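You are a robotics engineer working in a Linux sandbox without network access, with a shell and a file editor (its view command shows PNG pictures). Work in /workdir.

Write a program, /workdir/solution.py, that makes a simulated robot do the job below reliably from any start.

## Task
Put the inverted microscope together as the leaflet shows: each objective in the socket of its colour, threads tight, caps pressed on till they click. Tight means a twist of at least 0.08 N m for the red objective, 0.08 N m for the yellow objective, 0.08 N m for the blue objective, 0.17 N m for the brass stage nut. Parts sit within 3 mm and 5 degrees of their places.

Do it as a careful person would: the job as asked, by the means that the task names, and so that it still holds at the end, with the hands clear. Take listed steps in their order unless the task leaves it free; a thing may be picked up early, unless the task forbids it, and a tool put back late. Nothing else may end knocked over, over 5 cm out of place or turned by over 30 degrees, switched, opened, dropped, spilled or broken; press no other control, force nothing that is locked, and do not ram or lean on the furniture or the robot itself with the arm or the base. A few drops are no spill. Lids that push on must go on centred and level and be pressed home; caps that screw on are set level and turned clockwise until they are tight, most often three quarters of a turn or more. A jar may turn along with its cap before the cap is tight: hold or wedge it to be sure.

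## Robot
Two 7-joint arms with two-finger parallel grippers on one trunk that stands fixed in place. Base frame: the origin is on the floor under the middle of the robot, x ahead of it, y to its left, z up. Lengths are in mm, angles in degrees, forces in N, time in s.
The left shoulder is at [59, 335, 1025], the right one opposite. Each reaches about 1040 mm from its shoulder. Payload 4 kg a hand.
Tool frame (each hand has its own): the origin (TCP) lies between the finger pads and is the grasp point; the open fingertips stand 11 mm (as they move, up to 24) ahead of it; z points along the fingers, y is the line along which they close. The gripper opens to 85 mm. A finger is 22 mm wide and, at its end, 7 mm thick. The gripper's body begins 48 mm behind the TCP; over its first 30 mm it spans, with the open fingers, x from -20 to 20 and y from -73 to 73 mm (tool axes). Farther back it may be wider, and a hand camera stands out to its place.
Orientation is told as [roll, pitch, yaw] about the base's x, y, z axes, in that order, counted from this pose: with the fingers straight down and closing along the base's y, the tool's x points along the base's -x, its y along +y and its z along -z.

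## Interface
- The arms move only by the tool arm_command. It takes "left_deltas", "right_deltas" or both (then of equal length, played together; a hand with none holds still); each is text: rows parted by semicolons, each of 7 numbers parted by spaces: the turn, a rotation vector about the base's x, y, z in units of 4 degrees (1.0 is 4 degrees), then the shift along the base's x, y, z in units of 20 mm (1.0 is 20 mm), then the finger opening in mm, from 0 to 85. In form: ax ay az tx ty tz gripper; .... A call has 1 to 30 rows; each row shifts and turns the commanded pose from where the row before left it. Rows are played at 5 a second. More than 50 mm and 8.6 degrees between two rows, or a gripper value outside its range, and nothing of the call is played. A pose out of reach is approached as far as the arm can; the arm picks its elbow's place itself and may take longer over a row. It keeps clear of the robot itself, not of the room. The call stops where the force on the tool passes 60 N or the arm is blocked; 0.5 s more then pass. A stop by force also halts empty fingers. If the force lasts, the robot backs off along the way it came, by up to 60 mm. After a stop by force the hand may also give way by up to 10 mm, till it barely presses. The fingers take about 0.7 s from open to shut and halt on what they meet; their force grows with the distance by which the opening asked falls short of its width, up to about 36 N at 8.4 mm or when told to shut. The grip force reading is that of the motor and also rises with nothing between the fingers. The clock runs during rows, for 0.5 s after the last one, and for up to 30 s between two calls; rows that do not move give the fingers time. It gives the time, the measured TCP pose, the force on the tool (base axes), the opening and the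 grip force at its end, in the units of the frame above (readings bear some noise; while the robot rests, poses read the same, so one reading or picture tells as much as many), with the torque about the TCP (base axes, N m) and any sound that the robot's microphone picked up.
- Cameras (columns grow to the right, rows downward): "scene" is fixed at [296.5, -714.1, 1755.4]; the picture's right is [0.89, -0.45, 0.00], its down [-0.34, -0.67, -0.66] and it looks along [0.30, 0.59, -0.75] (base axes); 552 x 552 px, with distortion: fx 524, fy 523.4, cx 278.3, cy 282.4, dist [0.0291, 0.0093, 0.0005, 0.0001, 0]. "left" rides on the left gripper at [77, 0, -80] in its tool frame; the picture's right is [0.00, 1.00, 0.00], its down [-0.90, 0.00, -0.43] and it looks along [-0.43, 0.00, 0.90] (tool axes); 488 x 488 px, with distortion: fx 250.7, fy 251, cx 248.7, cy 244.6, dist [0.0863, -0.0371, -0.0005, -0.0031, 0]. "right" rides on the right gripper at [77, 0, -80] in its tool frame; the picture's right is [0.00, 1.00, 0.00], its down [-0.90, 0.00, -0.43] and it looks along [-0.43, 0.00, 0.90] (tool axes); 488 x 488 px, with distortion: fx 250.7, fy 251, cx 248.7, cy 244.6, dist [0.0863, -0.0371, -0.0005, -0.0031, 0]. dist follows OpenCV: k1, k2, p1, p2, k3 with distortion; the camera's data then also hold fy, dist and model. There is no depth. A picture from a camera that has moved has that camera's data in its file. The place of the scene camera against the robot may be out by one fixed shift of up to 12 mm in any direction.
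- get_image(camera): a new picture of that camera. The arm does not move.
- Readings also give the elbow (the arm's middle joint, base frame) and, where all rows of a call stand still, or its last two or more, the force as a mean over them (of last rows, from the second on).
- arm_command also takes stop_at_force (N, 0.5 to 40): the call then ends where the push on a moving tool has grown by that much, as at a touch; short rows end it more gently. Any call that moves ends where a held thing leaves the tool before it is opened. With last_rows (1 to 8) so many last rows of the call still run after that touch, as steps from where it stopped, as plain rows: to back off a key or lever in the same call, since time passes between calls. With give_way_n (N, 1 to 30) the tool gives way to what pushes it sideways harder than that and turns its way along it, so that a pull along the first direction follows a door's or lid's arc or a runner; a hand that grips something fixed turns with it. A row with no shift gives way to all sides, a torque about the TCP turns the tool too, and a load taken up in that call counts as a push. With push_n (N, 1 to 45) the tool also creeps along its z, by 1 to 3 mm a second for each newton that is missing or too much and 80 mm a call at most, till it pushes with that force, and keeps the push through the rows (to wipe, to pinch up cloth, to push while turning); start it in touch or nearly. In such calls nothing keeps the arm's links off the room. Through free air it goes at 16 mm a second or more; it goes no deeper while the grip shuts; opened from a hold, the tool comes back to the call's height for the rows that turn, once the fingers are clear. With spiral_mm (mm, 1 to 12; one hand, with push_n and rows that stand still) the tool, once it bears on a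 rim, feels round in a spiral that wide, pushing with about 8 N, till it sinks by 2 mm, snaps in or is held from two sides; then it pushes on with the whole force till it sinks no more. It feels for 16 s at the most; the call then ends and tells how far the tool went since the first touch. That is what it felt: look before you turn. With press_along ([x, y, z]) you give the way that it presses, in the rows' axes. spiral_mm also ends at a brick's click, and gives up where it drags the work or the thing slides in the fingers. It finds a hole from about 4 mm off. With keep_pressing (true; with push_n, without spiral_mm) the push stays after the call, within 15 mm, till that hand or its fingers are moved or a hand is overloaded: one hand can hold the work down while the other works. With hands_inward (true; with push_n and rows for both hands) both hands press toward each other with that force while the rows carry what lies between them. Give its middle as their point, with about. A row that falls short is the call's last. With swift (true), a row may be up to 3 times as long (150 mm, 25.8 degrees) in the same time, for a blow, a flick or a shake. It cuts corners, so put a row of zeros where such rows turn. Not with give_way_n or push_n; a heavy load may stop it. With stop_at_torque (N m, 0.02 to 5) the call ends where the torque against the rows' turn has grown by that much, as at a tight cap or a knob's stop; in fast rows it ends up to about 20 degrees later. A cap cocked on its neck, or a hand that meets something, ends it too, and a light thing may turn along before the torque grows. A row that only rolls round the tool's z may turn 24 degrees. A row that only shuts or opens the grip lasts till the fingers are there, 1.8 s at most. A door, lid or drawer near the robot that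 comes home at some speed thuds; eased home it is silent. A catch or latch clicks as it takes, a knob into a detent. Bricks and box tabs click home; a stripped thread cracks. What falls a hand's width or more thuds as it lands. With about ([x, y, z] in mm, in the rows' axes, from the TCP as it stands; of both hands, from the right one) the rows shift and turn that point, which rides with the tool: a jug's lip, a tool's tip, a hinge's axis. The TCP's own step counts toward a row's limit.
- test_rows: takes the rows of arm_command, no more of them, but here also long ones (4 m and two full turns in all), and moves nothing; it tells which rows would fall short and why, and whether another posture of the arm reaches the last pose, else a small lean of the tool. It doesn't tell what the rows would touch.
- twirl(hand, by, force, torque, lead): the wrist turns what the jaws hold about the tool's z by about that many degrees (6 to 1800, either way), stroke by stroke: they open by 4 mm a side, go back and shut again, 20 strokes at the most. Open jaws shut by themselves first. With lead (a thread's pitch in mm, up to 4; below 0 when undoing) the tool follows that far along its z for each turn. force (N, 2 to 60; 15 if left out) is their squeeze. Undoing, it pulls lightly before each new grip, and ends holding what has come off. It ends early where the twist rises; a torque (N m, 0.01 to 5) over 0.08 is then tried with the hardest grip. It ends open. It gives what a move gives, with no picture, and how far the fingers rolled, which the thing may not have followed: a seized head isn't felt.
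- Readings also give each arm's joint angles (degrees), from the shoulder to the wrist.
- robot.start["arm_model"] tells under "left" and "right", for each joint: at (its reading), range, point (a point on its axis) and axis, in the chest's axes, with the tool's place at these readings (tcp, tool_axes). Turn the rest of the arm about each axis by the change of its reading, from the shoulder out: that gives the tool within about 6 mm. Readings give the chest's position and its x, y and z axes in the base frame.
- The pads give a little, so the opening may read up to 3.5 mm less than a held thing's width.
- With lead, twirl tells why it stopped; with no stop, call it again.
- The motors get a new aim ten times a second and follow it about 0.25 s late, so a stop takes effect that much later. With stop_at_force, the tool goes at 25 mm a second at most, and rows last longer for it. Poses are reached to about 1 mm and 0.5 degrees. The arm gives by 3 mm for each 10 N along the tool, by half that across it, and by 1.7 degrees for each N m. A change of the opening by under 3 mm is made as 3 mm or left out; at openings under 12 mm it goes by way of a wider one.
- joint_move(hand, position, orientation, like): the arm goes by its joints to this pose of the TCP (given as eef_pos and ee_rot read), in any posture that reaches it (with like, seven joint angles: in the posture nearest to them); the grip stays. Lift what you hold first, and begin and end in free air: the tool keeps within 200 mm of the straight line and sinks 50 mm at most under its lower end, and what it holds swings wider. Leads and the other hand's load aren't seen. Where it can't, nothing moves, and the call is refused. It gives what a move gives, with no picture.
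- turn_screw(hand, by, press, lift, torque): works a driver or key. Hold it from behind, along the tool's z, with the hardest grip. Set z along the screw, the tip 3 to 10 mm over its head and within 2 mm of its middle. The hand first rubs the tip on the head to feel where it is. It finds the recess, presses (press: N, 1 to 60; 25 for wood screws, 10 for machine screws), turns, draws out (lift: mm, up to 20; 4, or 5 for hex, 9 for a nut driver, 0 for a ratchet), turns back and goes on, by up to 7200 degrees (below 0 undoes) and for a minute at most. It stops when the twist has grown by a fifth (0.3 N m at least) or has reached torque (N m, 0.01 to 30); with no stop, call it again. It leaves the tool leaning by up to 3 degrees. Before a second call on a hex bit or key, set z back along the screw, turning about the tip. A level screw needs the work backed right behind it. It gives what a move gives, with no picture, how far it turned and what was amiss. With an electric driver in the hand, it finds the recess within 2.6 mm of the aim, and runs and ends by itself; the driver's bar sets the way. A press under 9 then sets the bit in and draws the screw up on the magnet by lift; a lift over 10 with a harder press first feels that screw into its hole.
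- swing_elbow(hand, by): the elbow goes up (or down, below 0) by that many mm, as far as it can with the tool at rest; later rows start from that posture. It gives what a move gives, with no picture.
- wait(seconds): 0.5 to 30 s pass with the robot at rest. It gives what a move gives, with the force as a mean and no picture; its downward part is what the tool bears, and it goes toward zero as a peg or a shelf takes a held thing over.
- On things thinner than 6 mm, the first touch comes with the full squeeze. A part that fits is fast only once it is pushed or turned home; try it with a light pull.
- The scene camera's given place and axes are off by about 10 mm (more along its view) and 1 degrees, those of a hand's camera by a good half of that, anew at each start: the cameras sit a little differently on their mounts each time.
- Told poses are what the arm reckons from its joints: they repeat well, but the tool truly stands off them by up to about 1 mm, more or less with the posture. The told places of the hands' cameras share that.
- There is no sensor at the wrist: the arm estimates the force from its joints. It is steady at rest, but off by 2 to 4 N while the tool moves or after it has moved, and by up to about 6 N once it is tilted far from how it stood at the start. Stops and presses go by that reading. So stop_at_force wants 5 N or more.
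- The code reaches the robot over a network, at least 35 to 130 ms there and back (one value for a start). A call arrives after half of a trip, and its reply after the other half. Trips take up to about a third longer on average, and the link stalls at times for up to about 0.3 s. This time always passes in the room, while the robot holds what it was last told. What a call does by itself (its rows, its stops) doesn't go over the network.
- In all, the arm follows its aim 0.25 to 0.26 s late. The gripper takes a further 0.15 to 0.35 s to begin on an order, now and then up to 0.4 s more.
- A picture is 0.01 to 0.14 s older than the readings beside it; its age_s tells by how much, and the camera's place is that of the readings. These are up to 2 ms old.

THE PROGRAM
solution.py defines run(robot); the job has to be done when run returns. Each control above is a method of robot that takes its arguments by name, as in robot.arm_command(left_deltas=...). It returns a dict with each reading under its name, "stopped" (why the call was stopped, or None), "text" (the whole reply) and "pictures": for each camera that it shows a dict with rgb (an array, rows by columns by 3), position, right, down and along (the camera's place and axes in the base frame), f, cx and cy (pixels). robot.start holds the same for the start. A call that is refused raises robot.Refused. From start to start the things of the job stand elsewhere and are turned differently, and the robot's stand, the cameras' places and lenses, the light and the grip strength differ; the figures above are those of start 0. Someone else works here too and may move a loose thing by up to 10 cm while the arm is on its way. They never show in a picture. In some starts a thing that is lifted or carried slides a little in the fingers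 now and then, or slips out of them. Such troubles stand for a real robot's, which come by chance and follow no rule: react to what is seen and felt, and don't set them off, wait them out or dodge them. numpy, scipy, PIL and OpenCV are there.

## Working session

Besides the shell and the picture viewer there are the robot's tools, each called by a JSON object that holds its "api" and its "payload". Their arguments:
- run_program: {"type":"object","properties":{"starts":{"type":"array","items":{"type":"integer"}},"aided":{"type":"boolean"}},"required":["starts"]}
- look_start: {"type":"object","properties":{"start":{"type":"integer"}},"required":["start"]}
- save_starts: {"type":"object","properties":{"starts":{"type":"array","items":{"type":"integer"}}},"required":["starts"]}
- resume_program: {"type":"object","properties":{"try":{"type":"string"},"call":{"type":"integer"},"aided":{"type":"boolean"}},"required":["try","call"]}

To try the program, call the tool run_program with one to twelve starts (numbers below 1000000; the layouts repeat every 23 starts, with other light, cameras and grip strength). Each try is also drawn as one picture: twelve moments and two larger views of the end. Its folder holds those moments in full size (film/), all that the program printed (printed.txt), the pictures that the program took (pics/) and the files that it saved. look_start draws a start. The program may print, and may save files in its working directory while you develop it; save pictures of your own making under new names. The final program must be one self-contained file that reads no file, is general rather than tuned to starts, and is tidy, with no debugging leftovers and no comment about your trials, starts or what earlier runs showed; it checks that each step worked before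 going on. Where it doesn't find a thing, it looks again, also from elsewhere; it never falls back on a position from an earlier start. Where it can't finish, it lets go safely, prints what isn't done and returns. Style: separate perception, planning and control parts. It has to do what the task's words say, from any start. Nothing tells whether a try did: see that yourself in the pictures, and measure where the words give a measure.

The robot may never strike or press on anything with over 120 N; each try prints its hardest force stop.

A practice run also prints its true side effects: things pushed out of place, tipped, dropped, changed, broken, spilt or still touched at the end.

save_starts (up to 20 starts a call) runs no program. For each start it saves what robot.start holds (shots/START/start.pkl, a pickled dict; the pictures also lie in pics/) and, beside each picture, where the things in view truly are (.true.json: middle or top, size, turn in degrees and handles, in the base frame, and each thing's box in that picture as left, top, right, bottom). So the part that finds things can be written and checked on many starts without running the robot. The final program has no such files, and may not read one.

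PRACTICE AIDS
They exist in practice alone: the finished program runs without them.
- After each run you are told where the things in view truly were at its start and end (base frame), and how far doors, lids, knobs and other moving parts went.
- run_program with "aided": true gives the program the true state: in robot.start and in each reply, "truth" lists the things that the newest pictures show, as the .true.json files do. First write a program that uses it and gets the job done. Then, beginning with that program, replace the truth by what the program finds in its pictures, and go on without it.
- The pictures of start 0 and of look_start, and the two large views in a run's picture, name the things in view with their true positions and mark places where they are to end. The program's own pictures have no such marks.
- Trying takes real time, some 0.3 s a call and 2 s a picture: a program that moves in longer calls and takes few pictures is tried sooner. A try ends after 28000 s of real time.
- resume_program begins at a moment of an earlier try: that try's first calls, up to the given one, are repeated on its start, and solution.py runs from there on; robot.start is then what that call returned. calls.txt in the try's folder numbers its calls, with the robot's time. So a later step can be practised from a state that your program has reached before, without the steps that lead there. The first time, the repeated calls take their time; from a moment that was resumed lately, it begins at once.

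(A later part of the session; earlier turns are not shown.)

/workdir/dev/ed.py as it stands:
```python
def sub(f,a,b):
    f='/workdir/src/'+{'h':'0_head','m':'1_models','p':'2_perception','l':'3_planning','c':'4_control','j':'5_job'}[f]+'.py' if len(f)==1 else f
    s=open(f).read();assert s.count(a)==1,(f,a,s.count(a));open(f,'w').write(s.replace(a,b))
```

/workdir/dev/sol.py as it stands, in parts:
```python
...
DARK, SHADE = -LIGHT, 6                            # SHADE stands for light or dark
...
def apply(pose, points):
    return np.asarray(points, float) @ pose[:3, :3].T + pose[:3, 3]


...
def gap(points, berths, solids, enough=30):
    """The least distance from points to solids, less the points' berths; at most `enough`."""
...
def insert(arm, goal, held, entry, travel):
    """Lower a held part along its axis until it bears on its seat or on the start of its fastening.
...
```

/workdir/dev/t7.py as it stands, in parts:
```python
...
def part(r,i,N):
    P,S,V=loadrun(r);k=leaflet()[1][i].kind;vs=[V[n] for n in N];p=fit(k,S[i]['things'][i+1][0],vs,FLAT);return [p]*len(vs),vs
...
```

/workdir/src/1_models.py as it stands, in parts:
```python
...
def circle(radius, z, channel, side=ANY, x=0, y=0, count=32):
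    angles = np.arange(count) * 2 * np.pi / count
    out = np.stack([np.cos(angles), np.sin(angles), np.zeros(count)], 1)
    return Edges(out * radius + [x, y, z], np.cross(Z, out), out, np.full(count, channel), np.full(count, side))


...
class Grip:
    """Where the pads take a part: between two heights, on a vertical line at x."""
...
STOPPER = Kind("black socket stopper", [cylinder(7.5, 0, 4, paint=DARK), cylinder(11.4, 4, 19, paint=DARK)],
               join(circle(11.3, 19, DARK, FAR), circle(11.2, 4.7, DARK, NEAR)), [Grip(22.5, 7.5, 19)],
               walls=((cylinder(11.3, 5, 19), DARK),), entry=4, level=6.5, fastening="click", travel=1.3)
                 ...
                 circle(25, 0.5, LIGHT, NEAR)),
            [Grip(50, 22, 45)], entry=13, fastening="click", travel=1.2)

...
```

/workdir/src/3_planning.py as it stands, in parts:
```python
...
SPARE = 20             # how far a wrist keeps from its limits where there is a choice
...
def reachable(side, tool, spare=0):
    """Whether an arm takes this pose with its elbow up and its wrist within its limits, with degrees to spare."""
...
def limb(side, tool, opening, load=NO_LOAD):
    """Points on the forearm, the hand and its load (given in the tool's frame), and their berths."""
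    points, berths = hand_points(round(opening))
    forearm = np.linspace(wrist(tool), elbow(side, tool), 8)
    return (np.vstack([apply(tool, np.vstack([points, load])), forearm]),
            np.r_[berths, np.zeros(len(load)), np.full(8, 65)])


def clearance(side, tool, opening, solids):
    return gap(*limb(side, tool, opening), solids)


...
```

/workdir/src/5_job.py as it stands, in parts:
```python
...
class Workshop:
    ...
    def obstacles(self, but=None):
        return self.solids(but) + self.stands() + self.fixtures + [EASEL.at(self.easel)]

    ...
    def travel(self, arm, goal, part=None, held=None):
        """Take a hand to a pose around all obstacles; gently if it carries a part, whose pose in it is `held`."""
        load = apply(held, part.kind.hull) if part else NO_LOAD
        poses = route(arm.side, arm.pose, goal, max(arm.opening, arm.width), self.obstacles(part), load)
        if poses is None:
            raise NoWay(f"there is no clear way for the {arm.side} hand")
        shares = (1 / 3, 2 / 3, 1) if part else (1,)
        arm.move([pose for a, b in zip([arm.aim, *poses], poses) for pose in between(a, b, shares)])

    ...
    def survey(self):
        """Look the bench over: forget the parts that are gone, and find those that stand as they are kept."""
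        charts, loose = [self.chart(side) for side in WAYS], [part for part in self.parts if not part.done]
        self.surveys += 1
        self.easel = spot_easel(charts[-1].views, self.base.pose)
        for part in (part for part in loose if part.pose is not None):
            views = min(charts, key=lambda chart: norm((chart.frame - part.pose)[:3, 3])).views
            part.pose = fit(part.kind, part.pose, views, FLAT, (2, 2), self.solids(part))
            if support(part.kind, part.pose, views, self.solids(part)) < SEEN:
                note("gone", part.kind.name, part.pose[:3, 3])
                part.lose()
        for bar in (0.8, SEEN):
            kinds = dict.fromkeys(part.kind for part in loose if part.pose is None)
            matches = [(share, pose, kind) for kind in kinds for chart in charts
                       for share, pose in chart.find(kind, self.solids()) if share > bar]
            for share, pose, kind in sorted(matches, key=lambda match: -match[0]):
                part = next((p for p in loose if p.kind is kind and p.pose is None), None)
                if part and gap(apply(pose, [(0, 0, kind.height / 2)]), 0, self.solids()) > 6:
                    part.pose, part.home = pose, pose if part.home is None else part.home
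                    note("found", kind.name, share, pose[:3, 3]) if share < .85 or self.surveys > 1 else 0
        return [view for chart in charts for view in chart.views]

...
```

```bash
cd /workdir; kill 28416; cat dev/o2.txt; cat dev/scatter.py; cat dev/hook.py; cat dev/mk.sh; cat dev/b0.py dev/b1.py; cat dev/ed.py; ls runs; df -h /workdir | tail -1
```

```text
_inst2 = _install
def _install(job, part):
    """drop the part on purpose, then recover it and (if FIT) install it"""
    i = job.parts.index(part); rng = np.random.default_rng(int(job.base.pose[1, 3] * 100) % 9999 + i)
    if i not in DROP:
        if FIT: _inst2(job, part)
        return
    if not FIT: part.parent, part.seat = job.base, inv(job.base.pose) @ part.place
    try:
        a = Fitting(job, part, *plan_transfer(part, job.obstacles(part))); arm = a.arm
        a.take(); a.lift()
        for tries in range(300):
            tl = rng.uniform(10, 70) if part.kind.height > 20 else rng.uniform(70, 130) * (1 - tries / 400)
            d = apply(turn(rng.uniform(0, 360) * Z), X)
            t = shift(*rng.uniform([0, -40], [50, 40]), rng.uniform(10, 60)) @ about(shift(arm.pose[:3, 3]), turn(tl * d)) @ arm.pose
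            if reachable(arm.side, t, DIP) and clearance(arm.side, t, 70, job.obstacles(part), apply(a.held, part.kind.hull)) > 14: break
        job.travel(arm, t, part, a.held); arm.play([min(arm.width + 25, 85)] * 12); part.pose = arm.pose @ a.held; part.lose()
    except Setback as e: note('drop failed', str(e)); part.lose()
    try: _inst2(job, part)
    except Ready: note('READY')
    except Setback: note('FAILED'); part.trail = None; part.done = True
class Ready(Exception): pass
_ns = next_step
def next_step(job, part):
    s = _ns(job, part)
    if not FIT and isinstance(s, Fitting):
        try: s.take()
        finally: s.let_go()
        raise Ready
    return s


# ---------------------------------------------------------------- development harness
import pickle, time, traceback, os, copy
np.set_printoptions(precision=2, suppress=True, linewidth=200)
NOTES = []
def note(*a):
    NOTES.append(' '.join(['  '] + [('%.2f' % v if isinstance(v, (float, np.floating)) else str(v)) for v in a]))
class Spy:
    def __init__(s, robot):
        s.r = robot; s.start = robot.start; s.Refused = robot.Refused; s.n = 0; s.pics = []; s.log = []; s.last = robot.start; s.tag = ''; s.truth = None
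    def __getattr__(s, name):
        def call(**kw):
            s.n += 1
            o = getattr(s.r, name)(**kw)
            if name == 'get_image':
                p = o['pictures'][kw['camera']]
                s.pics.append(dict(p, cam=kw['camera'], n=s.n, tag=s.tag, truth=o.get('truth'), state={k: v for k, v in s.last.items() if k not in ('pictures', 'text')}))
                s.truth = o.get('truth'); s.log.append('%d picture %s' % (s.n, kw['camera']))
            else:
                s.last = o; h = kw.get('hand') or ('right' if 'right_deltas' in kw else 'left')
                ex = {k: v for k, v in o.items() if not k.startswith(('left', 'right', 'chest', 'stops so')) and k not in ('text', 't', 'truth', 'pictures') and v is not None}
                s.log.append(' '.join(map(str, [s.n, o['t'], h[0], kw.get(h + '_deltas', '').count(';') + 1, {k: v for k, v in kw.items() if 'deltas' not in k and k not in ('position', 'orientation', 'like', 'press_along')} or '', o[h + '_eef_pos'], o[h + '_ee_rot'], 'F', o[h + '_ft_force'], 'T', o[h + '_wrist_torque'], 'w', o[h + '_gripper_width'], o[h + '_finger_force'], 'q', [int(v) for v in o[h + '_joint angles']], ex or ''])).replace(', ', ','))
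                snd = {k: v for k, v in ex.items() if k != 'stopped' and 'as much as was asked' not in str(v) and 'torque grew' not in str(v)}
                if snd: note('   !', s.n, str(snd)[:200])
            return o
        return call
_vi = View.__init__
def _init(s, picture, mount, tool=None, opening=OPEN):
    _vi(s, picture, mount, tool, opening); s.args = (dict(picture), tool, opening)
View.__init__ = _init
def dump(job):
    side = lambda v: [a.side for a in job.arms.values() if a.mount is v.mount][0]
    return dict(n=job.robot.n, arms={k: (a.aim.copy(), a.opening, a.mount.copy(), {x: y for x, y in a.reading.items() if x != 'pictures'}) for k, a in job.arms.items()},
                things=[(copy.copy(t.pose), t.done, [(side(v), v.args) for v in t.views]) for t in [job.base, *job.parts]],
                homes=[t.home for t in job.parts], easel=job.easel, fixtures=[(s.pose, s.half, s.round, s.paint) for s in job.fixtures])
def restore(job, d):
    for k, (aim, op, m, rd) in d['arms'].items():
        a = job.arms[k]; a.aim, a.opening, a.reading = aim, op, rd; a.mount[:] = m
    for t, (pose, done, vs) in zip([job.base, *job.parts], d['things']):
        t.pose, t.done, t.views = pose, done, [View(a[0], job.arms[s].mount, *a[1:]) for s, a in vs]
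    for t, h in zip(job.parts, d.get('homes', [])): t.home = h; t.trail = h[:3, 3] if t.pose is None else None
    job.fixtures = [BENCH_TOP.at(job.base.pose)]; job.easel = d.get('easel', job.base.pose @ shift(205, 300, 0)); job.surveys = 1
    job.robot.n = d['n']
GO_ON = False; RESUME = None; LAST = 99; SKIP = ()
_run, _install, _stock, _ai = run, install, Workshop.take_stock, next_step
STATES = {}
class Enough(BaseException): pass
def next_step(job, part):
    STATES[('call', job.robot.n)] = dump(job); note('step at call', job.robot.n); return _ai(job, part)
_ex = Workshop.examine
def true_of(job, part, pics):
    K = part.kind; c = apply(part.pose, (K.hull.max(0) + K.hull.min(0)) / 2)
    T = [t for p in pics for t in p['truth'] or [] if t['name'].replace('port ', '') == K.name]
    if T:
        t = min(T, key=lambda t: norm(c - t['centre'])); note('  TRUE tilt', t['tilt'], 'err', (c - t['centre']).round(1))
def _examine(job, part):
    k = len(job.robot.pics); d = dump(job); m = _ex(job, part); true_of(job, part, job.robot.pics[k:])
    STATES[('exam', job.robot.n)] = dict(d, part=job.parts.index(part), pose=part.pose.copy(), merit=m, pics=[p['n'] for p in job.robot.pics[k:]]); note('  exam', job.robot.n); return m
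Workshop.examine = _examine
_tr = Workshop.trace
def _trace(job, part, views):
    STATES[('trace', job.robot.n)] = dict(dump(job), part=job.parts.index(part), trail=part.trail, pics=[p['n'] for p in job.robot.pics if any(v.rgb is p['rgb'] for v in views)]); note('trace', part.kind.name, job.robot.n); _tr(job, part, views)
Workshop.trace = _trace
def install(job, part):
    i = job.parts.index(part)
    if part.done: return
    STATES.setdefault(i, dump(job))
    if i > LAST: raise Enough
    if i in SKIP: part.done = True; return
    job.robot.tag = '%d %s' % (i, part.kind.name); job.robot.log.append('== ' + job.robot.tag)
    NOTES.append('== %d %s call %d t %s' % (i, part.kind.name, job.robot.n, job.robot.last.get('t')))
    if getattr(part.parent, 'failed', 0): part.failed = part.done = True; return
    try: _install(job, part)
    except Setback:
        if not GO_ON: raise
        part.failed = part.done = True; note('FAILED'); return
    T = [t for t in job.robot.truth or [] if t['name'].replace('port ', '') == part.kind.name]
    if T and part.pose is not None:
        c = apply(part.pose, ({HEAD: -15.7, PILLAR: -57}.get(part.kind, 0), 0, part.kind.height / 2)); t = min(T, key=lambda t: norm(c - t['centre']))
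        note('TRUTH', apply(inv(job.base.pose), t['centre']).round(1), 'tilt', t['tilt'], 'yaw', t['yaw'], 'err', (c - t['centre']).round(1))
def stock(job):
    global JOB
    JOB = job
    if RESUME: restore(job, RESUME)
    else:
        _stock(job); note('mounts', *[a.mount for a in job.arms.values()], job.base.pose[:3, 3], bearing(job.base.pose[:, 0]))
Workshop.take_stock = stock
def run(robot):
    T0 = time.time(); spy = Spy(robot)
    try: _run(spy)
    except Enough: pass
    except Exception: print("\n".join(l for l in traceback.format_exc().split("\n") if "^^" not in l)[-420:])
    finally:
        note('END t', spy.last.get('t'), 'real', int(time.time() - T0), 'cpu', int(time.process_time()), 'MB', __import__('resource').getrusage(0).ru_maxrss // 1024, 'calls', spy.n, 'pics', len(spy.pics))
        open('notes.txt', 'w').write('\n'.join(NOTES) + '\n'); open('log.txt', 'w').write('\n'.join(spy.log) + '\n')
        STATES['end'] = dump(JOB); pickle.dump((spy.pics, STATES), open('all.pkl', 'wb'))
#!/bin/bash
# usage: mk.sh [final] | mk.sh [run part_index|- [python lines]]
cd /workdir; cat src/*.py dev/hook.py > dev/sol.py
if [ "$1" = final ]; then cat src/*.py | grep -v '^ *note(' > solution.py; exit; fi
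cp dev/sol.py solution.py
if [ -n "$1" ] && [ "$1" != - ]; then python - $1 $2 <<'P' >> solution.py
import sys,pickle,glob,base64,zlib
k=sys.argv[2];k=('call',int(k[1:])) if k[0]=='c' else int(k)
f=glob.glob('runs/%s*/all.pkl'%sys.argv[1])[0];d=pickle.load(open(f,'rb'))[1][k]
print('RESUME = pickle.loads(__import__("zlib").decompress(__import__("base64").b64decode(%r)))'%base64.b64encode(zlib.compress(pickle.dumps(d))))
print(f,'resume at call',d['n'],file=sys.stderr)
P
fi
echo "$3" >> solution.py; ls -la solution.py
from tr import *
# cache benchmark cases
def strip(d): return dict(d,things=[(a,b,[]) for a,b,c in d['things']])
seen=[];T=[];E=[]
for pat in ('019*','020*','021*','02[2-9]*','03*'):
    for n,shop,p,V,t,d in traces(pat):
        if t and (n[:6],t['centre']) not in seen and t['centre'][2]>890: seen.append((n[:6],t['centre']));T.append((n,strip(d),[v.p for v in V],t))
    seen=[]
    for n,shop,p,V,t,d in exams(pat):
        if t and (n[:6],t['centre']) not in seen and not(n[:3]=='020' and int(n[-3:])>860): seen.append((n[:6],t['centre']));E.append((n,strip(d),[v.p for v in V],t))
for r,i,S,sv,cv,_ in cases('018*'):
    d=strip(S['true',i]);d.setdefault('homes',[x[0] for x in S[0]['things'][1:]]);d['part']=i;t=d['true'];K=leaflet()[1][i].kind
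    if not t or t['centre'][2]<890: continue
    d['trail']=d['homes'][i][:3,3];T.append(('018.%s'%r,dict(d,things=[(None,b,c) if k==i+1 else (a,b,c) for k,(a,b,c) in enumerate(d['things'])]),[v.p for v in sv],t))
    d['things'][i+1]=(shift(np.array(t['centre'])-K.middle+2),False,[])
    if cv: E.append(('018.%s'%r,d,[v.p for v in (cv if len(cv)>2 else cv+sv)],t))
pickle.dump(T,open('bt.pkl','wb'));pickle.dump(E,open('be.pkl','wb'));print(len(T),len(E))
from ex import *
only=[int(a) for a in sys.argv[2:]];out={}
for n,d,P,t in pickle.load(open('b%s.pkl'%sys.argv[1],'rb')):
    i=d['part']
    if only and i not in only: continue
    shop=mkshop(d);m={h:a.mount for h,a in shop.arms.items()};p=shop.parts[i];K=p.kind;V=[mkview(q,m) for q in P];t0=time.time()
    err=lambda pose:norm(apply(pose,(K.hull.max(0)+K.hull.min(0))/2)-t['centre'])
    s=Search(K,V,shop.scenery(p))
    if sys.argv[1]=='t':
        L=[s.best(x) for x in s.seeds(shop.perches(p),d['trail'],6)];ok=[k for k,l in enumerate(L) if err(l[1])<max(25,K.radius*.6)]
        k=max(ok,key=lambda k:L[k][0]) if ok else None
        r='MISS' if k is None else 's%d %.2f/%.2f e%d'%(k,L[k][0],max([l[0] for j,l in enumerate(L) if j not in ok]+[0]),err(L[k][1]))
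    else:
        m,q=s.best(apply(p.pose,K.middle),p.pose);r='%.2f t%d'%(m,round(tilt(q)))+(' BAD/%d e%d'%(t['tilt'],err(q)) if err(q)>3 or abs(tilt(q)-t['tilt'])>8 else '')
    out.setdefault(i,[]).append('%s %s %ds'%(n[1:],r,time.time()-t0))
for i in sorted(out): print(i,' | '.join(out[i]))
def sub(f,a,b):
    f='/workdir/src/'+{'h':'0_head','m':'1_models','p':'2_perception','l':'3_planning','c':'4_control','j':'5_job'}[f]+'.py' if len(f)==1 else f
    s=open(f).read();assert s.count(a)==1,(f,a,s.count(a));open(f,'w').write(s.replace(a,b))
002_start1
003_start0
004_start0
005_start0
006_start0
007_start0
008_start1
009_start1
010_start1
011_start1
011_start2
012_start0
012_start1
012_start2
013_start0
013_start2
014_start0
015_start0
016_start13
016_start14
016_start18
016_start19
016_start3
016_start4
016_start5
016_start6
016_start7
016_start9
017_start10
017_start11
017_start12
017_start14
017_start18
017_start19
017_start3
017_start5
017_start6
017_start7
017_start8
017_start9
018_start1
018_start15
018_start16
018_start8
019_start6
019_start8
020_start6
021_start12
021_start14
021_start18
021_start19
021_start4
021_start5
021_start9
/dev/vda        252G  7.2G   74G   9% /
```

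```bash
cd /workdir/dev; cat > /tmp/e.py <<'E'
from ed import sub
sub('j','''            for share, pose, kind in sorted(matches, key=lambda match: -match[0]):
''','''            matches.sort(key=lambda match: (match[2] is STOPPER, -match[0]))    # any dark bore looks like the stopper
            for share, pose, kind in matches:
''')
sub('m','''[Grip(50, 22, 45)], entry=13,''','''[Grip(50, 22, 45)], marks=(circle(20.3, 0, DARK),), entry=13,''')
sub('j','shares = (1 / 3, 2 / 3, 1) if part else (1,)','shares = (0.5, 1) if part else (1,)')
sub('/workdir/dev/scatter.py','reachable(arm.side, t, DIP) and clearance(arm.side, t, 70, job.obstacles(part), apply(a.held, part.kind.hull)) > 14','reachable(arm.side, t, SPARE) and gap(*limb(arm.side, t, 70, apply(a.held, part.kind.hull)), job.obstacles(part)) > 14')
E
PYTHONPATH=. python /tmp/e.py; ./mk.sh - - "ATTEMPTS=4"; python -c "
import sys; sys.path.insert(0,'/workdir'); import solution"; cat tr.py ex.py vz.py; cat /tmp/bash_jobs.1000/3d9debec3677/stdout | tail -20
```

```text
-rw-r--r-- 1 agent agent 105288 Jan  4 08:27 solution.py
from ex import *
def traces(pat):
    for f in sorted(glob.glob(f'../runs/{pat}/all.pkl')):
        P,S=pickle.load(open(f,'rb'))
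        for k,d in S.items():
            if type(k) is tuple and k[0]=='trace':
                shop=mkshop(d);m={h:a.mount for h,a in shop.arms.items()};p=shop.parts[d['part']];p.trail=d['trail'];V=[mkview(q,m) for q in P if q['n'] in d['pics']]
                T=[t for v in V for t in v.p['truth'] or [] if t['name'].replace('port ','')==p.kind.name and all(o is p or o.pose is None or o.kind is not p.kind or norm((o.pose[:3,3]-t['centre'])[:2])>8 for o in shop.parts)]
                yield f.split('/')[2].replace('_start','.')+':%d'%k[1],shop,p,V,(T[0] if T else None),d
if __name__=='__main__':
    import cProfile,pstats
    n,shop,p,V,t,d=next(traces(sys.argv[1]))
    def go():
        s=Search(p.kind,V,shop.scenery(p))
        for seed in s.seeds(shop.perches(p),p.trail,2): print(seed,s.best(seed)[0],t)
    cProfile.run('go()','/tmp/pr');pstats.Stats('/tmp/pr').sort_stats('cumtime').print_stats(22)
from cases import *
import os
def exams(pat):
    """cached examinations: (name, shop, part, views, true, state)"""
    for f in sorted(glob.glob(f'../runs/{pat}/all.pkl')):
        P,S=pickle.load(open(f,'rb'))
        for k,d in S.items():
            if type(k) is tuple and k[0]=='exam' and d['pics']:
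                shop=mkshop(d);m={h:a.mount for h,a in shop.arms.items()};p=shop.parts[d['part']];V=[mkview(q,m) for q in P if q['n'] in d['pics']]
                c=apply(d['pose'],p.kind.middle);T=[t for v in V for t in v.p['truth'] or [] if t['name'].replace('port ','')==p.kind.name and norm(c-t['centre'])<45]
                yield f.split('/')[2].replace('_start','.')+':%d'%k[1],shop,p,V,(min(T,key=lambda t:norm(c-t['centre'])) if T else None),d
if __name__=='__main__':
    ims=[];L=[];want=sys.argv[2:]
    for n,shop,p,V,t,d in exams(sys.argv[1]):
        if n.split('.')[1] in want:
            for v in (V*3)[:4]: ims.append(crop(v,t['centre'] if t else apply(d['pose'],p.kind.middle),max(p.kind.radius,p.kind.height/2)*1.35+5,size=190,gam=.7));L.append(n[4:]+(' t%d'%t['tilt'] if t else '') if v is V[0] else '')
    sheet(ims,8,'a',L)
import util,pickle,time,glob,sys
from sol import *
from util import sheet
def mkview(p,m):
    h=p['cam']
    if h=='scene': v=View(p,np.zeros(6))
    else:
        T=shift(p['state'][h+'_eef_pos']);T[:3,:3]=util.rpy2R(p['state'][h+'_ee_rot']);v=View(p,m[h],T,p['state'][h+'_gripper_width'])
    v.p=p;return v
def loadrun(r):
    P,S=pickle.load(open(glob.glob(f'/workdir/runs/{r}*/all.pkl')[0],'rb'))
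    m={h:(list(S.values())[-1]['arms'][h][2] if S else np.zeros(6)) for h in('left','right')}
    class L(dict):
        def __missing__(s,n): return mkview([p for p in P if p['n']==n][0],m)
    return P,S,L()
def crop(v,c,half,kind=None,pose=None,size=400,gam=.8,screens=(),solids=()):
    q=v.project(np.array([c],float))[0];h=half*v.focal[0]/apply(inv(v.pose),c)[2];k=size/(2*h)
    im=cv2.warpAffine(v.p['rgb'],np.array([[k,0,size/2-k*q[0]],[0,k,size/2-k*q[1]]]),(size,size),flags=cv2.INTER_CUBIC)
    im=(255*(im/255.)**gam).astype('uint8')
    def dots(X,col):
        for u,cl in zip((v.project(X)-q)*k+size/2,col):
            if np.abs(u).max()<5000: cv2.circle(im,(int(u[0]*16),int(u[1]*16)),20,cl,-1,cv2.LINE_AA,4)
    if kind:
        E=visible_edges(kind,pose,v,screens)
        if len(E): dots(E.point,[(0,255,0) if g>4 else (255,0,255) for g in match_edges(E,v,1.5)[2]])
    for s in solids: X=s.surface(8);dots(X,[(255,160,0)]*len(X))
    return im
def old():
    P=util.load('004');M,B=pickle.load(open('m004c.pkl','rb'));return P,(lambda i:mkview(P[i],M))
def tune(edge_fn,x0,poses,views,span=3):
    """fit free numbers of an edge model; poses: one per view"""
    x=np.array(x0,float)
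    for sp in (span,2,2,1.5):
        M=[]
        for p,v in zip(poses,views):
            E=edge_fn(*x).at(p);away=(unit(E.point-v.pose[:3,3])*E.out).sum(1)
            ok=v.shows(E.point)&np.choose(E.side+1,[away<-.2,True,away>.02]);f,a,g=match_edges(E,v,sp);M.append((p,v,f,a,ok&(g>4)))
        res=lambda x:np.concatenate([((v.project(edge_fn(*x).at(p).point)-f)*a).sum(1)[ok] for p,v,f,a,ok in M])
        x=least_squares(res,x,loss='cauchy',f_scale=.5).x
    print('tune',x,len(res(x)),np.median(np.abs(res(x))).round(2));return x
56 62
4 21.18:234 0.79 t7 17s | 21.18:280 0.79 t7 16s | 21.18:310 0.83 t0 18s | 21.5:259 0.35 t180 BAD/162 e16 17s | 21.9:398 0.20 t0 BAD/2 e19 15s | 21.9:440 0.76 t3 15s | 18.1 0.78 t9 12s | 18.15 0.85 t9 13s | 18.16 0.83 t0 14s | 18.8 0.85 t0 12s
8 19.6:251 0.88 t0 8s | 19.8:393 0.82 t0 7s | 21.18:291 0.84 t0 7s | 21.9:485 0.70 t0 7s
9 21.12:573 0.67 t90 17s | 21.12:592 0.64 t0 19s | 21.4:435 0.53 t92 19s | 18.16 0.72 t159 15s
15 18.16 0.35 t55 BAD/58 e6 16s
16 19.6:517 0.68 t0 6s | 19.6:551 0.73 t0 5s | 19.6:585 0.68 t0 5s | 19.8:779 0.44 t78 6s | 19.8:833 0.42 t174 BAD/78 e12 6s | 19.8:897 0.42 t78 6s
18 21.18:741 0.62 t180 BAD/0 e1 5s
```

{"api": "run_program", "payload": {"starts": [27,28,32,39,26,30,33], "aided": true}}

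```text
start 27: the program ran to its end; ended at 1599 s after 653 calls; force stops 0; side effects: none; picture: runs/022_start27/film.png
truly, at the start (base frame, mm): stage plate middle [615.0, 359.0, 925.0], turned -95.0 degrees; blue dish ring middle [604.0, 593.0, 908.0], turned -45.0 degrees; pink culture dish middle [713.0, 502.0, 906.0], turned -103.0 degrees; binocular head middle [557.0, -54.0, 941.0], turned -87.0 degrees; eyepiece middle [677.0, -135.0, 926.0], turned -45.0 degrees; eyepiece middle [690.0, -205.0, 926.0], turned -98.0 degrees; lamp pillar middle [704.0, -27.0, 994.0], turned -77.0 degrees; condenser middle [784.0, -116.0, 928.0], turned -70.0 degrees; green filter middle [619.0, -298.0, 906.0], turned -53.0 degrees; red objective middle [484.0, 373.0, 923.0], turned -80.0 degrees; yellow objective middle [492.0, 324.0, 927.0], turned -80.0 degrees; blue objective middle [475.0, 422.0, 931.0], turned -80.0 degrees; black socket stopper middle [501.0, 275.0, 916.0], turned -80.0 degrees; brass stage nut middle [482.0, 599.0, 908.0], turned -108.0 degrees; brass stage nut middle [479.0, 533.0, 908.0], turned -76.0 degrees; grey eyecup middle [561.0, -221.0, 908.0], turned -69.0 degrees
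truly, at the end (base frame, mm): stage plate middle [678.0, 159.0, 1039.0], turned -84.0 degrees; blue dish ring middle [677.0, 159.0, 1039.0], turned -86.0 degrees; pink culture dish middle [677.0, 159.0, 1049.0], turned -123.0 degrees; binocular head middle [523.0, 144.0, 1037.0], turned -84.0 degrees; eyepiece middle [485.0, 171.0, 1071.0], turned -80.0 degrees; lamp pillar middle [721.0, 164.0, 1054.0], turned -84.0 degrees; condenser middle [676.0, 159.0, 1133.0], turned -70.0 degrees; green filter middle [675.0, 158.0, 1164.0], turned -35.0 degrees; red objective middle [642.0, 189.0, 989.0], turned -109.0 degrees; blue objective middle [648.0, 123.0, 997.0], turned -75.0 degrees; black socket stopper middle [612.0, 153.0, 982.0], turned -80.0 degrees; brass stage nut middle [671.0, 229.0, 1044.0], turned -117.0 degrees; brass stage nut middle [685.0, 90.0, 1044.0], turned -95.0 degrees; grey eyecup middle [473.0, 108.0, 1092.0], turned -59.0 degrees; red port cap middle [549.0, 147.0, 1056.0], turned -78.0 degrees; lamp house middle [676.0, 159.0, 1181.0], turned -54.0 degrees
The microscope is assembled.

start 28: the program ran to its end; ended at 1507 s after 630 calls; force stops 0; side effects: none; picture: runs/022_start28/film.png
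truly, at the start (base frame, mm): stage plate middle [596.0, 350.0, 925.0], turned -84.0 degrees; blue dish ring middle [683.0, 567.0, 908.0], turned -71.0 degrees; pink culture dish middle [707.0, 388.0, 906.0], turned -66.0 degrees; binocular head middle [585.0, -47.0, 941.0], turned -89.0 degrees; eyepiece middle [692.0, -200.0, 926.0], turned -77.0 degrees; eyepiece middle [637.0, -212.0, 926.0], turned -65.0 degrees; lamp pillar middle [729.0, -21.0, 994.0], turned -74.0 degrees; condenser middle [714.0, -123.0, 928.0], turned -99.0 degrees; green filter middle [676.0, -318.0, 906.0], turned -100.0 degrees; red objective middle [486.0, 357.0, 923.0], turned -85.0 degrees; yellow objective middle [490.0, 307.0, 927.0], turned -85.0 degrees; blue objective middle [481.0, 406.0, 931.0], turned -85.0 degrees; black socket stopper middle [494.0, 257.0, 916.0], turned -85.0 degrees; brass stage nut middle [461.0, 572.0, 908.0], turned -89.0 degrees; brass stage nut middle [585.0, 571.0, 908.0], turned -77.0 degrees; grey eyecup middle [575.0, -220.0, 908.0], turned -79.0 degrees
truly, at the end (base frame, mm): stage plate middle [677.0, 163.0, 1039.0], turned -83.0 degrees; blue dish ring middle [676.0, 162.0, 1039.0], turned -101.0 degrees; pink culture dish middle [676.0, 162.0, 1049.0], turned -90.0 degrees; binocular head middle [522.0, 145.0, 1037.0], turned -83.0 degrees; eyepiece middle [484.0, 171.0, 1071.0], turned -65.0 degrees; eyepiece middle [491.0, 110.0, 1071.0], turned -61.0 degrees; lamp pillar middle [720.0, 168.0, 1054.0], turned -83.0 degrees; condenser middle [675.0, 163.0, 1133.0], turned -90.0 degrees; black socket stopper middle [612.0, 155.0, 982.0], turned -75.0 degrees; brass stage nut middle [685.0, 93.0, 1044.0], turned -99.0 degrees;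 brass stage nut middle [669.0, 232.0, 1044.0], turned -90.0 degrees; grey eyecup middle [466.0, 169.0, 1092.0], turned -66.0 degrees; grey eyecup middle [474.0, 107.0, 1092.0], turned -56.0 degrees; red port cap middle [549.0, 148.0, 1056.0], turned -60.0 degrees; lamp house middle [675.0, 163.0, 1181.0], turned -55.0 degrees; lens holder middle [488.0, 332.0, 905.0], turned -85.0 degrees
pink culture dish: the fingers did not close on it
The microscope is assembled.

start 32: the program ran to its end; ended at 1710 s after 714 calls; force stops 0; side effects: none; picture: runs/022_start32/film.png
truly, at the start (base frame, mm): stage plate middle [665.0, 333.0, 925.0], turned -77.0 degrees; blue dish ring middle [718.0, 523.0, 908.0], turned -106.0 degrees; pink culture dish middle [801.0, 386.0, 906.0], turned -104.0 degrees; binocular head middle [623.0, -84.0, 941.0], turned -94.0 degrees; eyepiece middle [642.0, -199.0, 926.0], turned -83.0 degrees; eyepiece middle [650.0, -262.0, 926.0], turned -91.0 degrees; lamp pillar middle [821.0, -92.0, 994.0], turned -75.0 degrees; condenser middle [715.0, -200.0, 928.0], turned -88.0 degrees; green filter middle [625.0, -314.0, 906.0], turned -78.0 degrees; red objective middle [542.0, 358.0, 923.0], turned -85.0 degrees; yellow objective middle [547.0, 308.0, 927.0], turned -85.0 degrees; blue objective middle [538.0, 408.0, 931.0], turned -85.0 degrees; black socket stopper middle [551.0, 258.0, 916.0], turned -85.0 degrees; brass stage nut middle [542.0, 484.0, 908.0], turned -94.0 degrees; brass stage nut middle [646.0, 545.0, 908.0], turned -75.0 degrees; grey eyecup middle [570.0, -245.0, 908.0], turned -75.0 degrees
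truly, at the end (base frame, mm): stage plate middle [719.0, 122.0, 1039.0], turned -88.0 degrees; blue dish ring middle [720.0, 121.0, 1039.0], turned -136.0 degrees; pink culture dish middle [720.0, 122.0, 1049.0], turned -124.0 degrees; binocular head middle [564.0, 116.0, 1037.0], turned -88.0 degrees; eyepiece middle [530.0, 83.0, 1071.0], turned -84.0 degrees; eyepiece middle [527.0, 145.0, 1071.0], turned -99.0 degrees; lamp pillar middle [763.0, 124.0, 1054.0], turned -88.0 degrees; condenser middle [718.0, 122.0, 1133.0], turned -69.0 degrees; black socket stopper middle [653.0, 119.0, 982.0], turned -85.0 degrees; brass stage nut middle [716.0, 192.0, 1044.0], turned -110.0 degrees; brass stage nut middle [722.0, 52.0, 1044.0], turned -82.0 degrees; grey eyecup middle [510.0, 145.0, 1092.0], turned -60.0 degrees; grey eyecup middle [512.0, 83.0, 1092.0], turned -98.0 degrees; red port cap middle [590.0, 117.0, 1056.0], turned -83.0 degrees; lamp house middle [717.0, 122.0, 1181.0], turned -74.0 degrees; lens holder middle [545.0, 333.0, 905.0], turned -85.0 degrees
eyepiece: it is no longer where it was
lamp house: the left arm was stopped: stopped in row 5 (left hand): the held thing left the tool; the commanded pose is now the measured one
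The microscope is assembled.

start 39: the program ran to its end; ended at 1577 s after 657 calls; force stops 0; side effects: none; picture: runs/022_start39/film.png
truly, at the start (base frame, mm): stage plate middle [627.0, 366.0, 925.0], turned -92.0 degrees; blue dish ring middle [615.0, 596.0, 908.0], turned -58.0 degrees; pink culture dish middle [749.0, 423.0, 906.0], turned -74.0 degrees; binocular head middle [611.0, -20.0, 941.0], turned -91.0 degrees; eyepiece middle [697.0, -194.0, 926.0], turned -84.0 degrees; eyepiece middle [641.0, -150.0, 926.0], turned -96.0 degrees; lamp pillar middle [754.0, -51.0, 994.0], turned -80.0 degrees; condenser middle [776.0, -162.0, 928.0], turned -96.0 degrees; green filter middle [602.0, -233.0, 906.0], turned -106.0 degrees; red objective middle [498.0, 387.0, 923.0], turned -80.0 degrees; yellow objective middle [507.0, 338.0, 927.0], turned -80.0 degrees; blue objective middle [489.0, 436.0, 931.0], turned -80.0 degrees; black socket stopper middle [516.0, 288.0, 916.0], turned -80.0 degrees; brass stage nut middle [481.0, 569.0, 908.0], turned -97.0 degrees; brass stage nut middle [488.0, 507.0, 908.0], turned -70.0 degrees; grey eyecup middle [529.0, -227.0, 908.0], turned -82.0 degrees
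truly, at the end (base frame, mm): stage plate middle [683.0, 156.0, 1039.0], turned -86.0 degrees; blue dish ring middle [683.0, 156.0, 1039.0], turned -98.0 degrees; pink culture dish middle [683.0, 155.0, 1049.0], turned -94.0 degrees; binocular head middle [528.0, 145.0, 1037.0], turned -86.0 degrees; eyepiece middle [495.0, 111.0, 1071.0], turned -68.0 degrees; eyepiece middle [490.0, 173.0, 1071.0], turned -69.0 degrees; lamp pillar middle [726.0, 159.0, 1054.0], turned -86.0 degrees; condenser middle [681.0, 156.0, 1133.0], turned -85.0 degrees; black socket stopper middle [617.0, 151.0, 982.0], turned -80.0 degrees; brass stage nut middle [688.0, 86.0, 1044.0], turned -104.0 degrees; brass stage nut middle [678.0, 225.0, 1044.0], turned -107.0 degrees; grey eyecup middle [473.0, 172.0, 1092.0], turned -61.0 degrees; grey eyecup middle [477.0, 110.0, 1092.0], turned -46.0 degrees; red port cap middle [554.0, 147.0, 1056.0], turned -75.0 degrees; lamp house middle [681.0, 156.0, 1181.0], turned -67.0 degrees; lens holder middle [503.0, 362.0, 905.0], turned -80.0 degrees
The microscope is assembled.

start 26: the program ran to its end; ended at 1602 s after 671 calls; force stops 0; side effects: none; picture: runs/022_start26/film.png
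truly, at the start (base frame, mm): stage plate middle [682.0, 298.0, 925.0], turned -102.0 degrees; blue dish ring middle [753.0, 444.0, 908.0], turned -118.0 degrees; pink culture dish middle [793.0, 186.0, 906.0], turned -89.0 degrees; binocular head middle [543.0, -159.0, 941.0], turned -115.0 degrees; eyepiece middle [641.0, -304.0, 926.0], turned -117.0 degrees; eyepiece middle [575.0, -300.0, 926.0], turned -80.0 degrees; lamp pillar middle [726.0, -153.0, 994.0], turned -109.0 degrees; condenser middle [725.0, -292.0, 928.0], turned -125.0 degrees; green filter middle [577.0, -436.0, 906.0], turned -76.0 degrees; red objective middle [572.0, 323.0, 923.0], turned -104.0 degrees; yellow objective middle [560.0, 274.0, 927.0], turned -104.0 degrees; blue objective middle [583.0, 371.0, 931.0], turned -104.0 degrees; black socket stopper middle [548.0, 225.0, 916.0], turned -104.0 degrees; brass stage nut middle [692.0, 489.0, 908.0], turned -89.0 degrees; brass stage nut middle [565.0, 465.0, 908.0], turned -127.0 degrees; grey eyecup middle [499.0, -322.0, 908.0], turned -80.0 degrees
truly, at the end (base frame, mm): stage plate middle [698.0, 31.0, 1039.0], turned -96.0 degrees; blue dish ring middle [698.0, 30.0, 1039.0], turned -148.0 degrees; pink culture dish middle [698.0, 30.0, 1049.0], turned -69.0 degrees; binocular head middle [543.0, 48.0, 1037.0], turned -95.0 degrees; eyepiece middle [511.0, 82.0, 1071.0], turned -96.0 degrees; eyepiece middle [505.0, 20.0, 1071.0], turned -43.0 degrees; lamp pillar middle [741.0, 26.0, 1054.0], turned -96.0 degrees; condenser middle [696.0, 32.0, 1133.0], turned -106.0 degrees; blue objective middle [662.0, 2.0, 997.0], turned -94.0 degrees; black socket stopper middle [633.0, 38.0, 982.0], turned -124.0 degrees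; brass stage nut middle [706.0, 101.0, 1044.0], turned -104.0 degrees; brass stage nut middle [691.0, -39.0, 1044.0], turned -142.0 degrees; grey eyecup middle [488.0, 22.0, 1092.0], turned -58.0 degrees; grey eyecup middle [493.0, 83.0, 1092.0], turned -100.0 degrees; red port cap middle [569.0, 45.0, 1056.0], turned -85.0 degrees; lamp house middle [696.0, 32.0, 1181.0], turned -60.0 degrees
The microscope is assembled.

start 30: the program ran to its end; ended at 1582 s after 666 calls; force stops 0; side effects: none; picture: runs/022_start30/film.png
truly, at the start (base frame, mm): stage plate middle [631.0, 387.0, 925.0], turned -88.0 degrees; blue dish ring middle [733.0, 556.0, 908.0], turned -117.0 degrees; pink culture dish middle [722.0, 479.0, 906.0], turned -78.0 degrees; binocular head middle [555.0, -26.0, 941.0], turned -113.0 degrees; eyepiece middle [625.0, -135.0, 926.0], turned -81.0 degrees; eyepiece middle [626.0, -209.0, 926.0], turned -96.0 degrees; lamp pillar middle [718.0, -42.0, 994.0], turned -83.0 degrees; condenser middle [758.0, -146.0, 928.0], turned -95.0 degrees; green filter middle [667.0, -290.0, 906.0], turned -123.0 degrees; red objective middle [518.0, 357.0, 923.0], turned -98.0 degrees; yellow objective middle [512.0, 307.0, 927.0], turned -98.0 degrees; blue objective middle [525.0, 406.0, 931.0], turned -98.0 degrees; black socket stopper middle [505.0, 258.0, 916.0], turned -98.0 degrees; brass stage nut middle [452.0, 559.0, 908.0], turned -77.0 degrees; brass stage nut middle [573.0, 538.0, 908.0], turned -96.0 degrees; grey eyecup middle [554.0, -236.0, 908.0], turned -81.0 degrees
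truly, at the end (base frame, mm): stage plate middle [675.0, 148.0, 1039.0], turned -86.0 degrees; blue dish ring middle [675.0, 149.0, 1039.0], turned -157.0 degrees; pink culture dish middle [675.0, 149.0, 1049.0], turned -98.0 degrees; binocular head middle [519.0, 137.0, 1037.0], turned -86.0 degrees; eyepiece middle [487.0, 103.0, 1071.0], turned -68.0 degrees; lamp pillar middle [718.0, 151.0, 1054.0], turned -86.0 degrees; condenser middle [674.0, 148.0, 1133.0], turned -84.0 degrees; green filter middle [674.0, 148.0, 1164.0], turned -101.0 degrees; red objective middle [639.0, 178.0, 989.0], turned -44.0 degrees; blue objective middle [644.0, 112.0, 997.0], turned -93.0 degrees; black socket stopper middle [609.0, 143.0, 982.0], turned -80.0 degrees; brass stage nut middle [670.0, 217.0, 1044.0], turned -90.0 degrees; brass stage nut middle [680.0, 78.0, 1044.0], turned -79.0 degrees; grey eyecup middle [469.0, 102.0, 1092.0], turned -80.0 degrees; red port cap middle [545.0, 139.0, 1056.0], turned -98.0 degrees; lamp house middle [673.0, 148.0, 1181.0], turned -73.0 degrees
brass stage nut: the fingers did not close on it
The microscope is assembled.

start 33: the program ran to its end; ended at 1467 s after 579 calls; force stops 0; side effects: none; picture: runs/022_start33/film.png
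truly, at the start (base frame, mm): stage plate middle [581.0, 460.0, 925.0], turned -79.0 degrees; blue dish ring middle [626.0, 617.0, 908.0], turned -93.0 degrees; pink culture dish middle [686.0, 501.0, 906.0], turned -115.0 degrees; binocular head middle [586.0, 37.0, 941.0], turned -95.0 degrees; eyepiece middle [597.0, -56.0, 926.0], turned -90.0 degrees; eyepiece middle [672.0, -93.0, 926.0], turned -103.0 degrees; lamp pillar middle [736.0, 58.0, 994.0], turned -87.0 degrees; condenser middle [765.0, -75.0, 928.0], turned -100.0 degrees; green filter middle [608.0, -123.0, 906.0], turned -107.0 degrees; red objective middle [437.0, 459.0, 923.0], turned -83.0 degrees; yellow objective middle [444.0, 409.0, 927.0], turned -83.0 degrees; blue objective middle [431.0, 509.0, 931.0], turned -83.0 degrees; black socket stopper middle [450.0, 360.0, 916.0], turned -83.0 degrees; brass stage nut middle [402.0, 590.0, 908.0], turned -68.0 degrees; brass stage nut middle [516.0, 621.0, 908.0], turned -47.0 degrees; grey eyecup middle [551.0, -161.0, 908.0], turned -81.0 degrees
truly, at the end (base frame, mm): stage plate middle [658.0, 227.0, 1039.0], turned -81.0 degrees; blue dish ring middle [659.0, 227.0, 1039.0], turned -123.0 degrees; pink culture dish middle [659.0, 227.0, 1049.0], turned -135.0 degrees; binocular head middle [504.0, 200.0, 1037.0], turned -81.0 degrees; eyepiece middle [475.0, 164.0, 1071.0], turned -84.0 degrees; eyepiece middle [465.0, 225.0, 1071.0], turned -66.0 degrees; lamp pillar middle [701.0, 233.0, 1054.0], turned -81.0 degrees; condenser middle [656.0, 226.0, 1133.0], turned -80.0 degrees; black socket stopper middle [593.0, 215.0, 982.0], turned -103.0 degrees; brass stage nut middle [647.0, 295.0, 1044.0], turned -115.0 degrees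; brass stage nut middle [669.0, 157.0, 1044.0], turned -53.0 degrees; grey eyecup middle [447.0, 222.0, 1092.0], turned -66.0 degrees; grey eyecup middle [457.0, 161.0, 1092.0], turned -45.0 degrees; red port cap middle [530.0, 205.0, 1056.0], turned -74.0 degrees; lamp house middle [655.0, 226.0, 1181.0], turned -30.0 degrees; lens holder middle [441.0, 434.0, 905.0], turned -83.0 degrees
The microscope is assembled.
```

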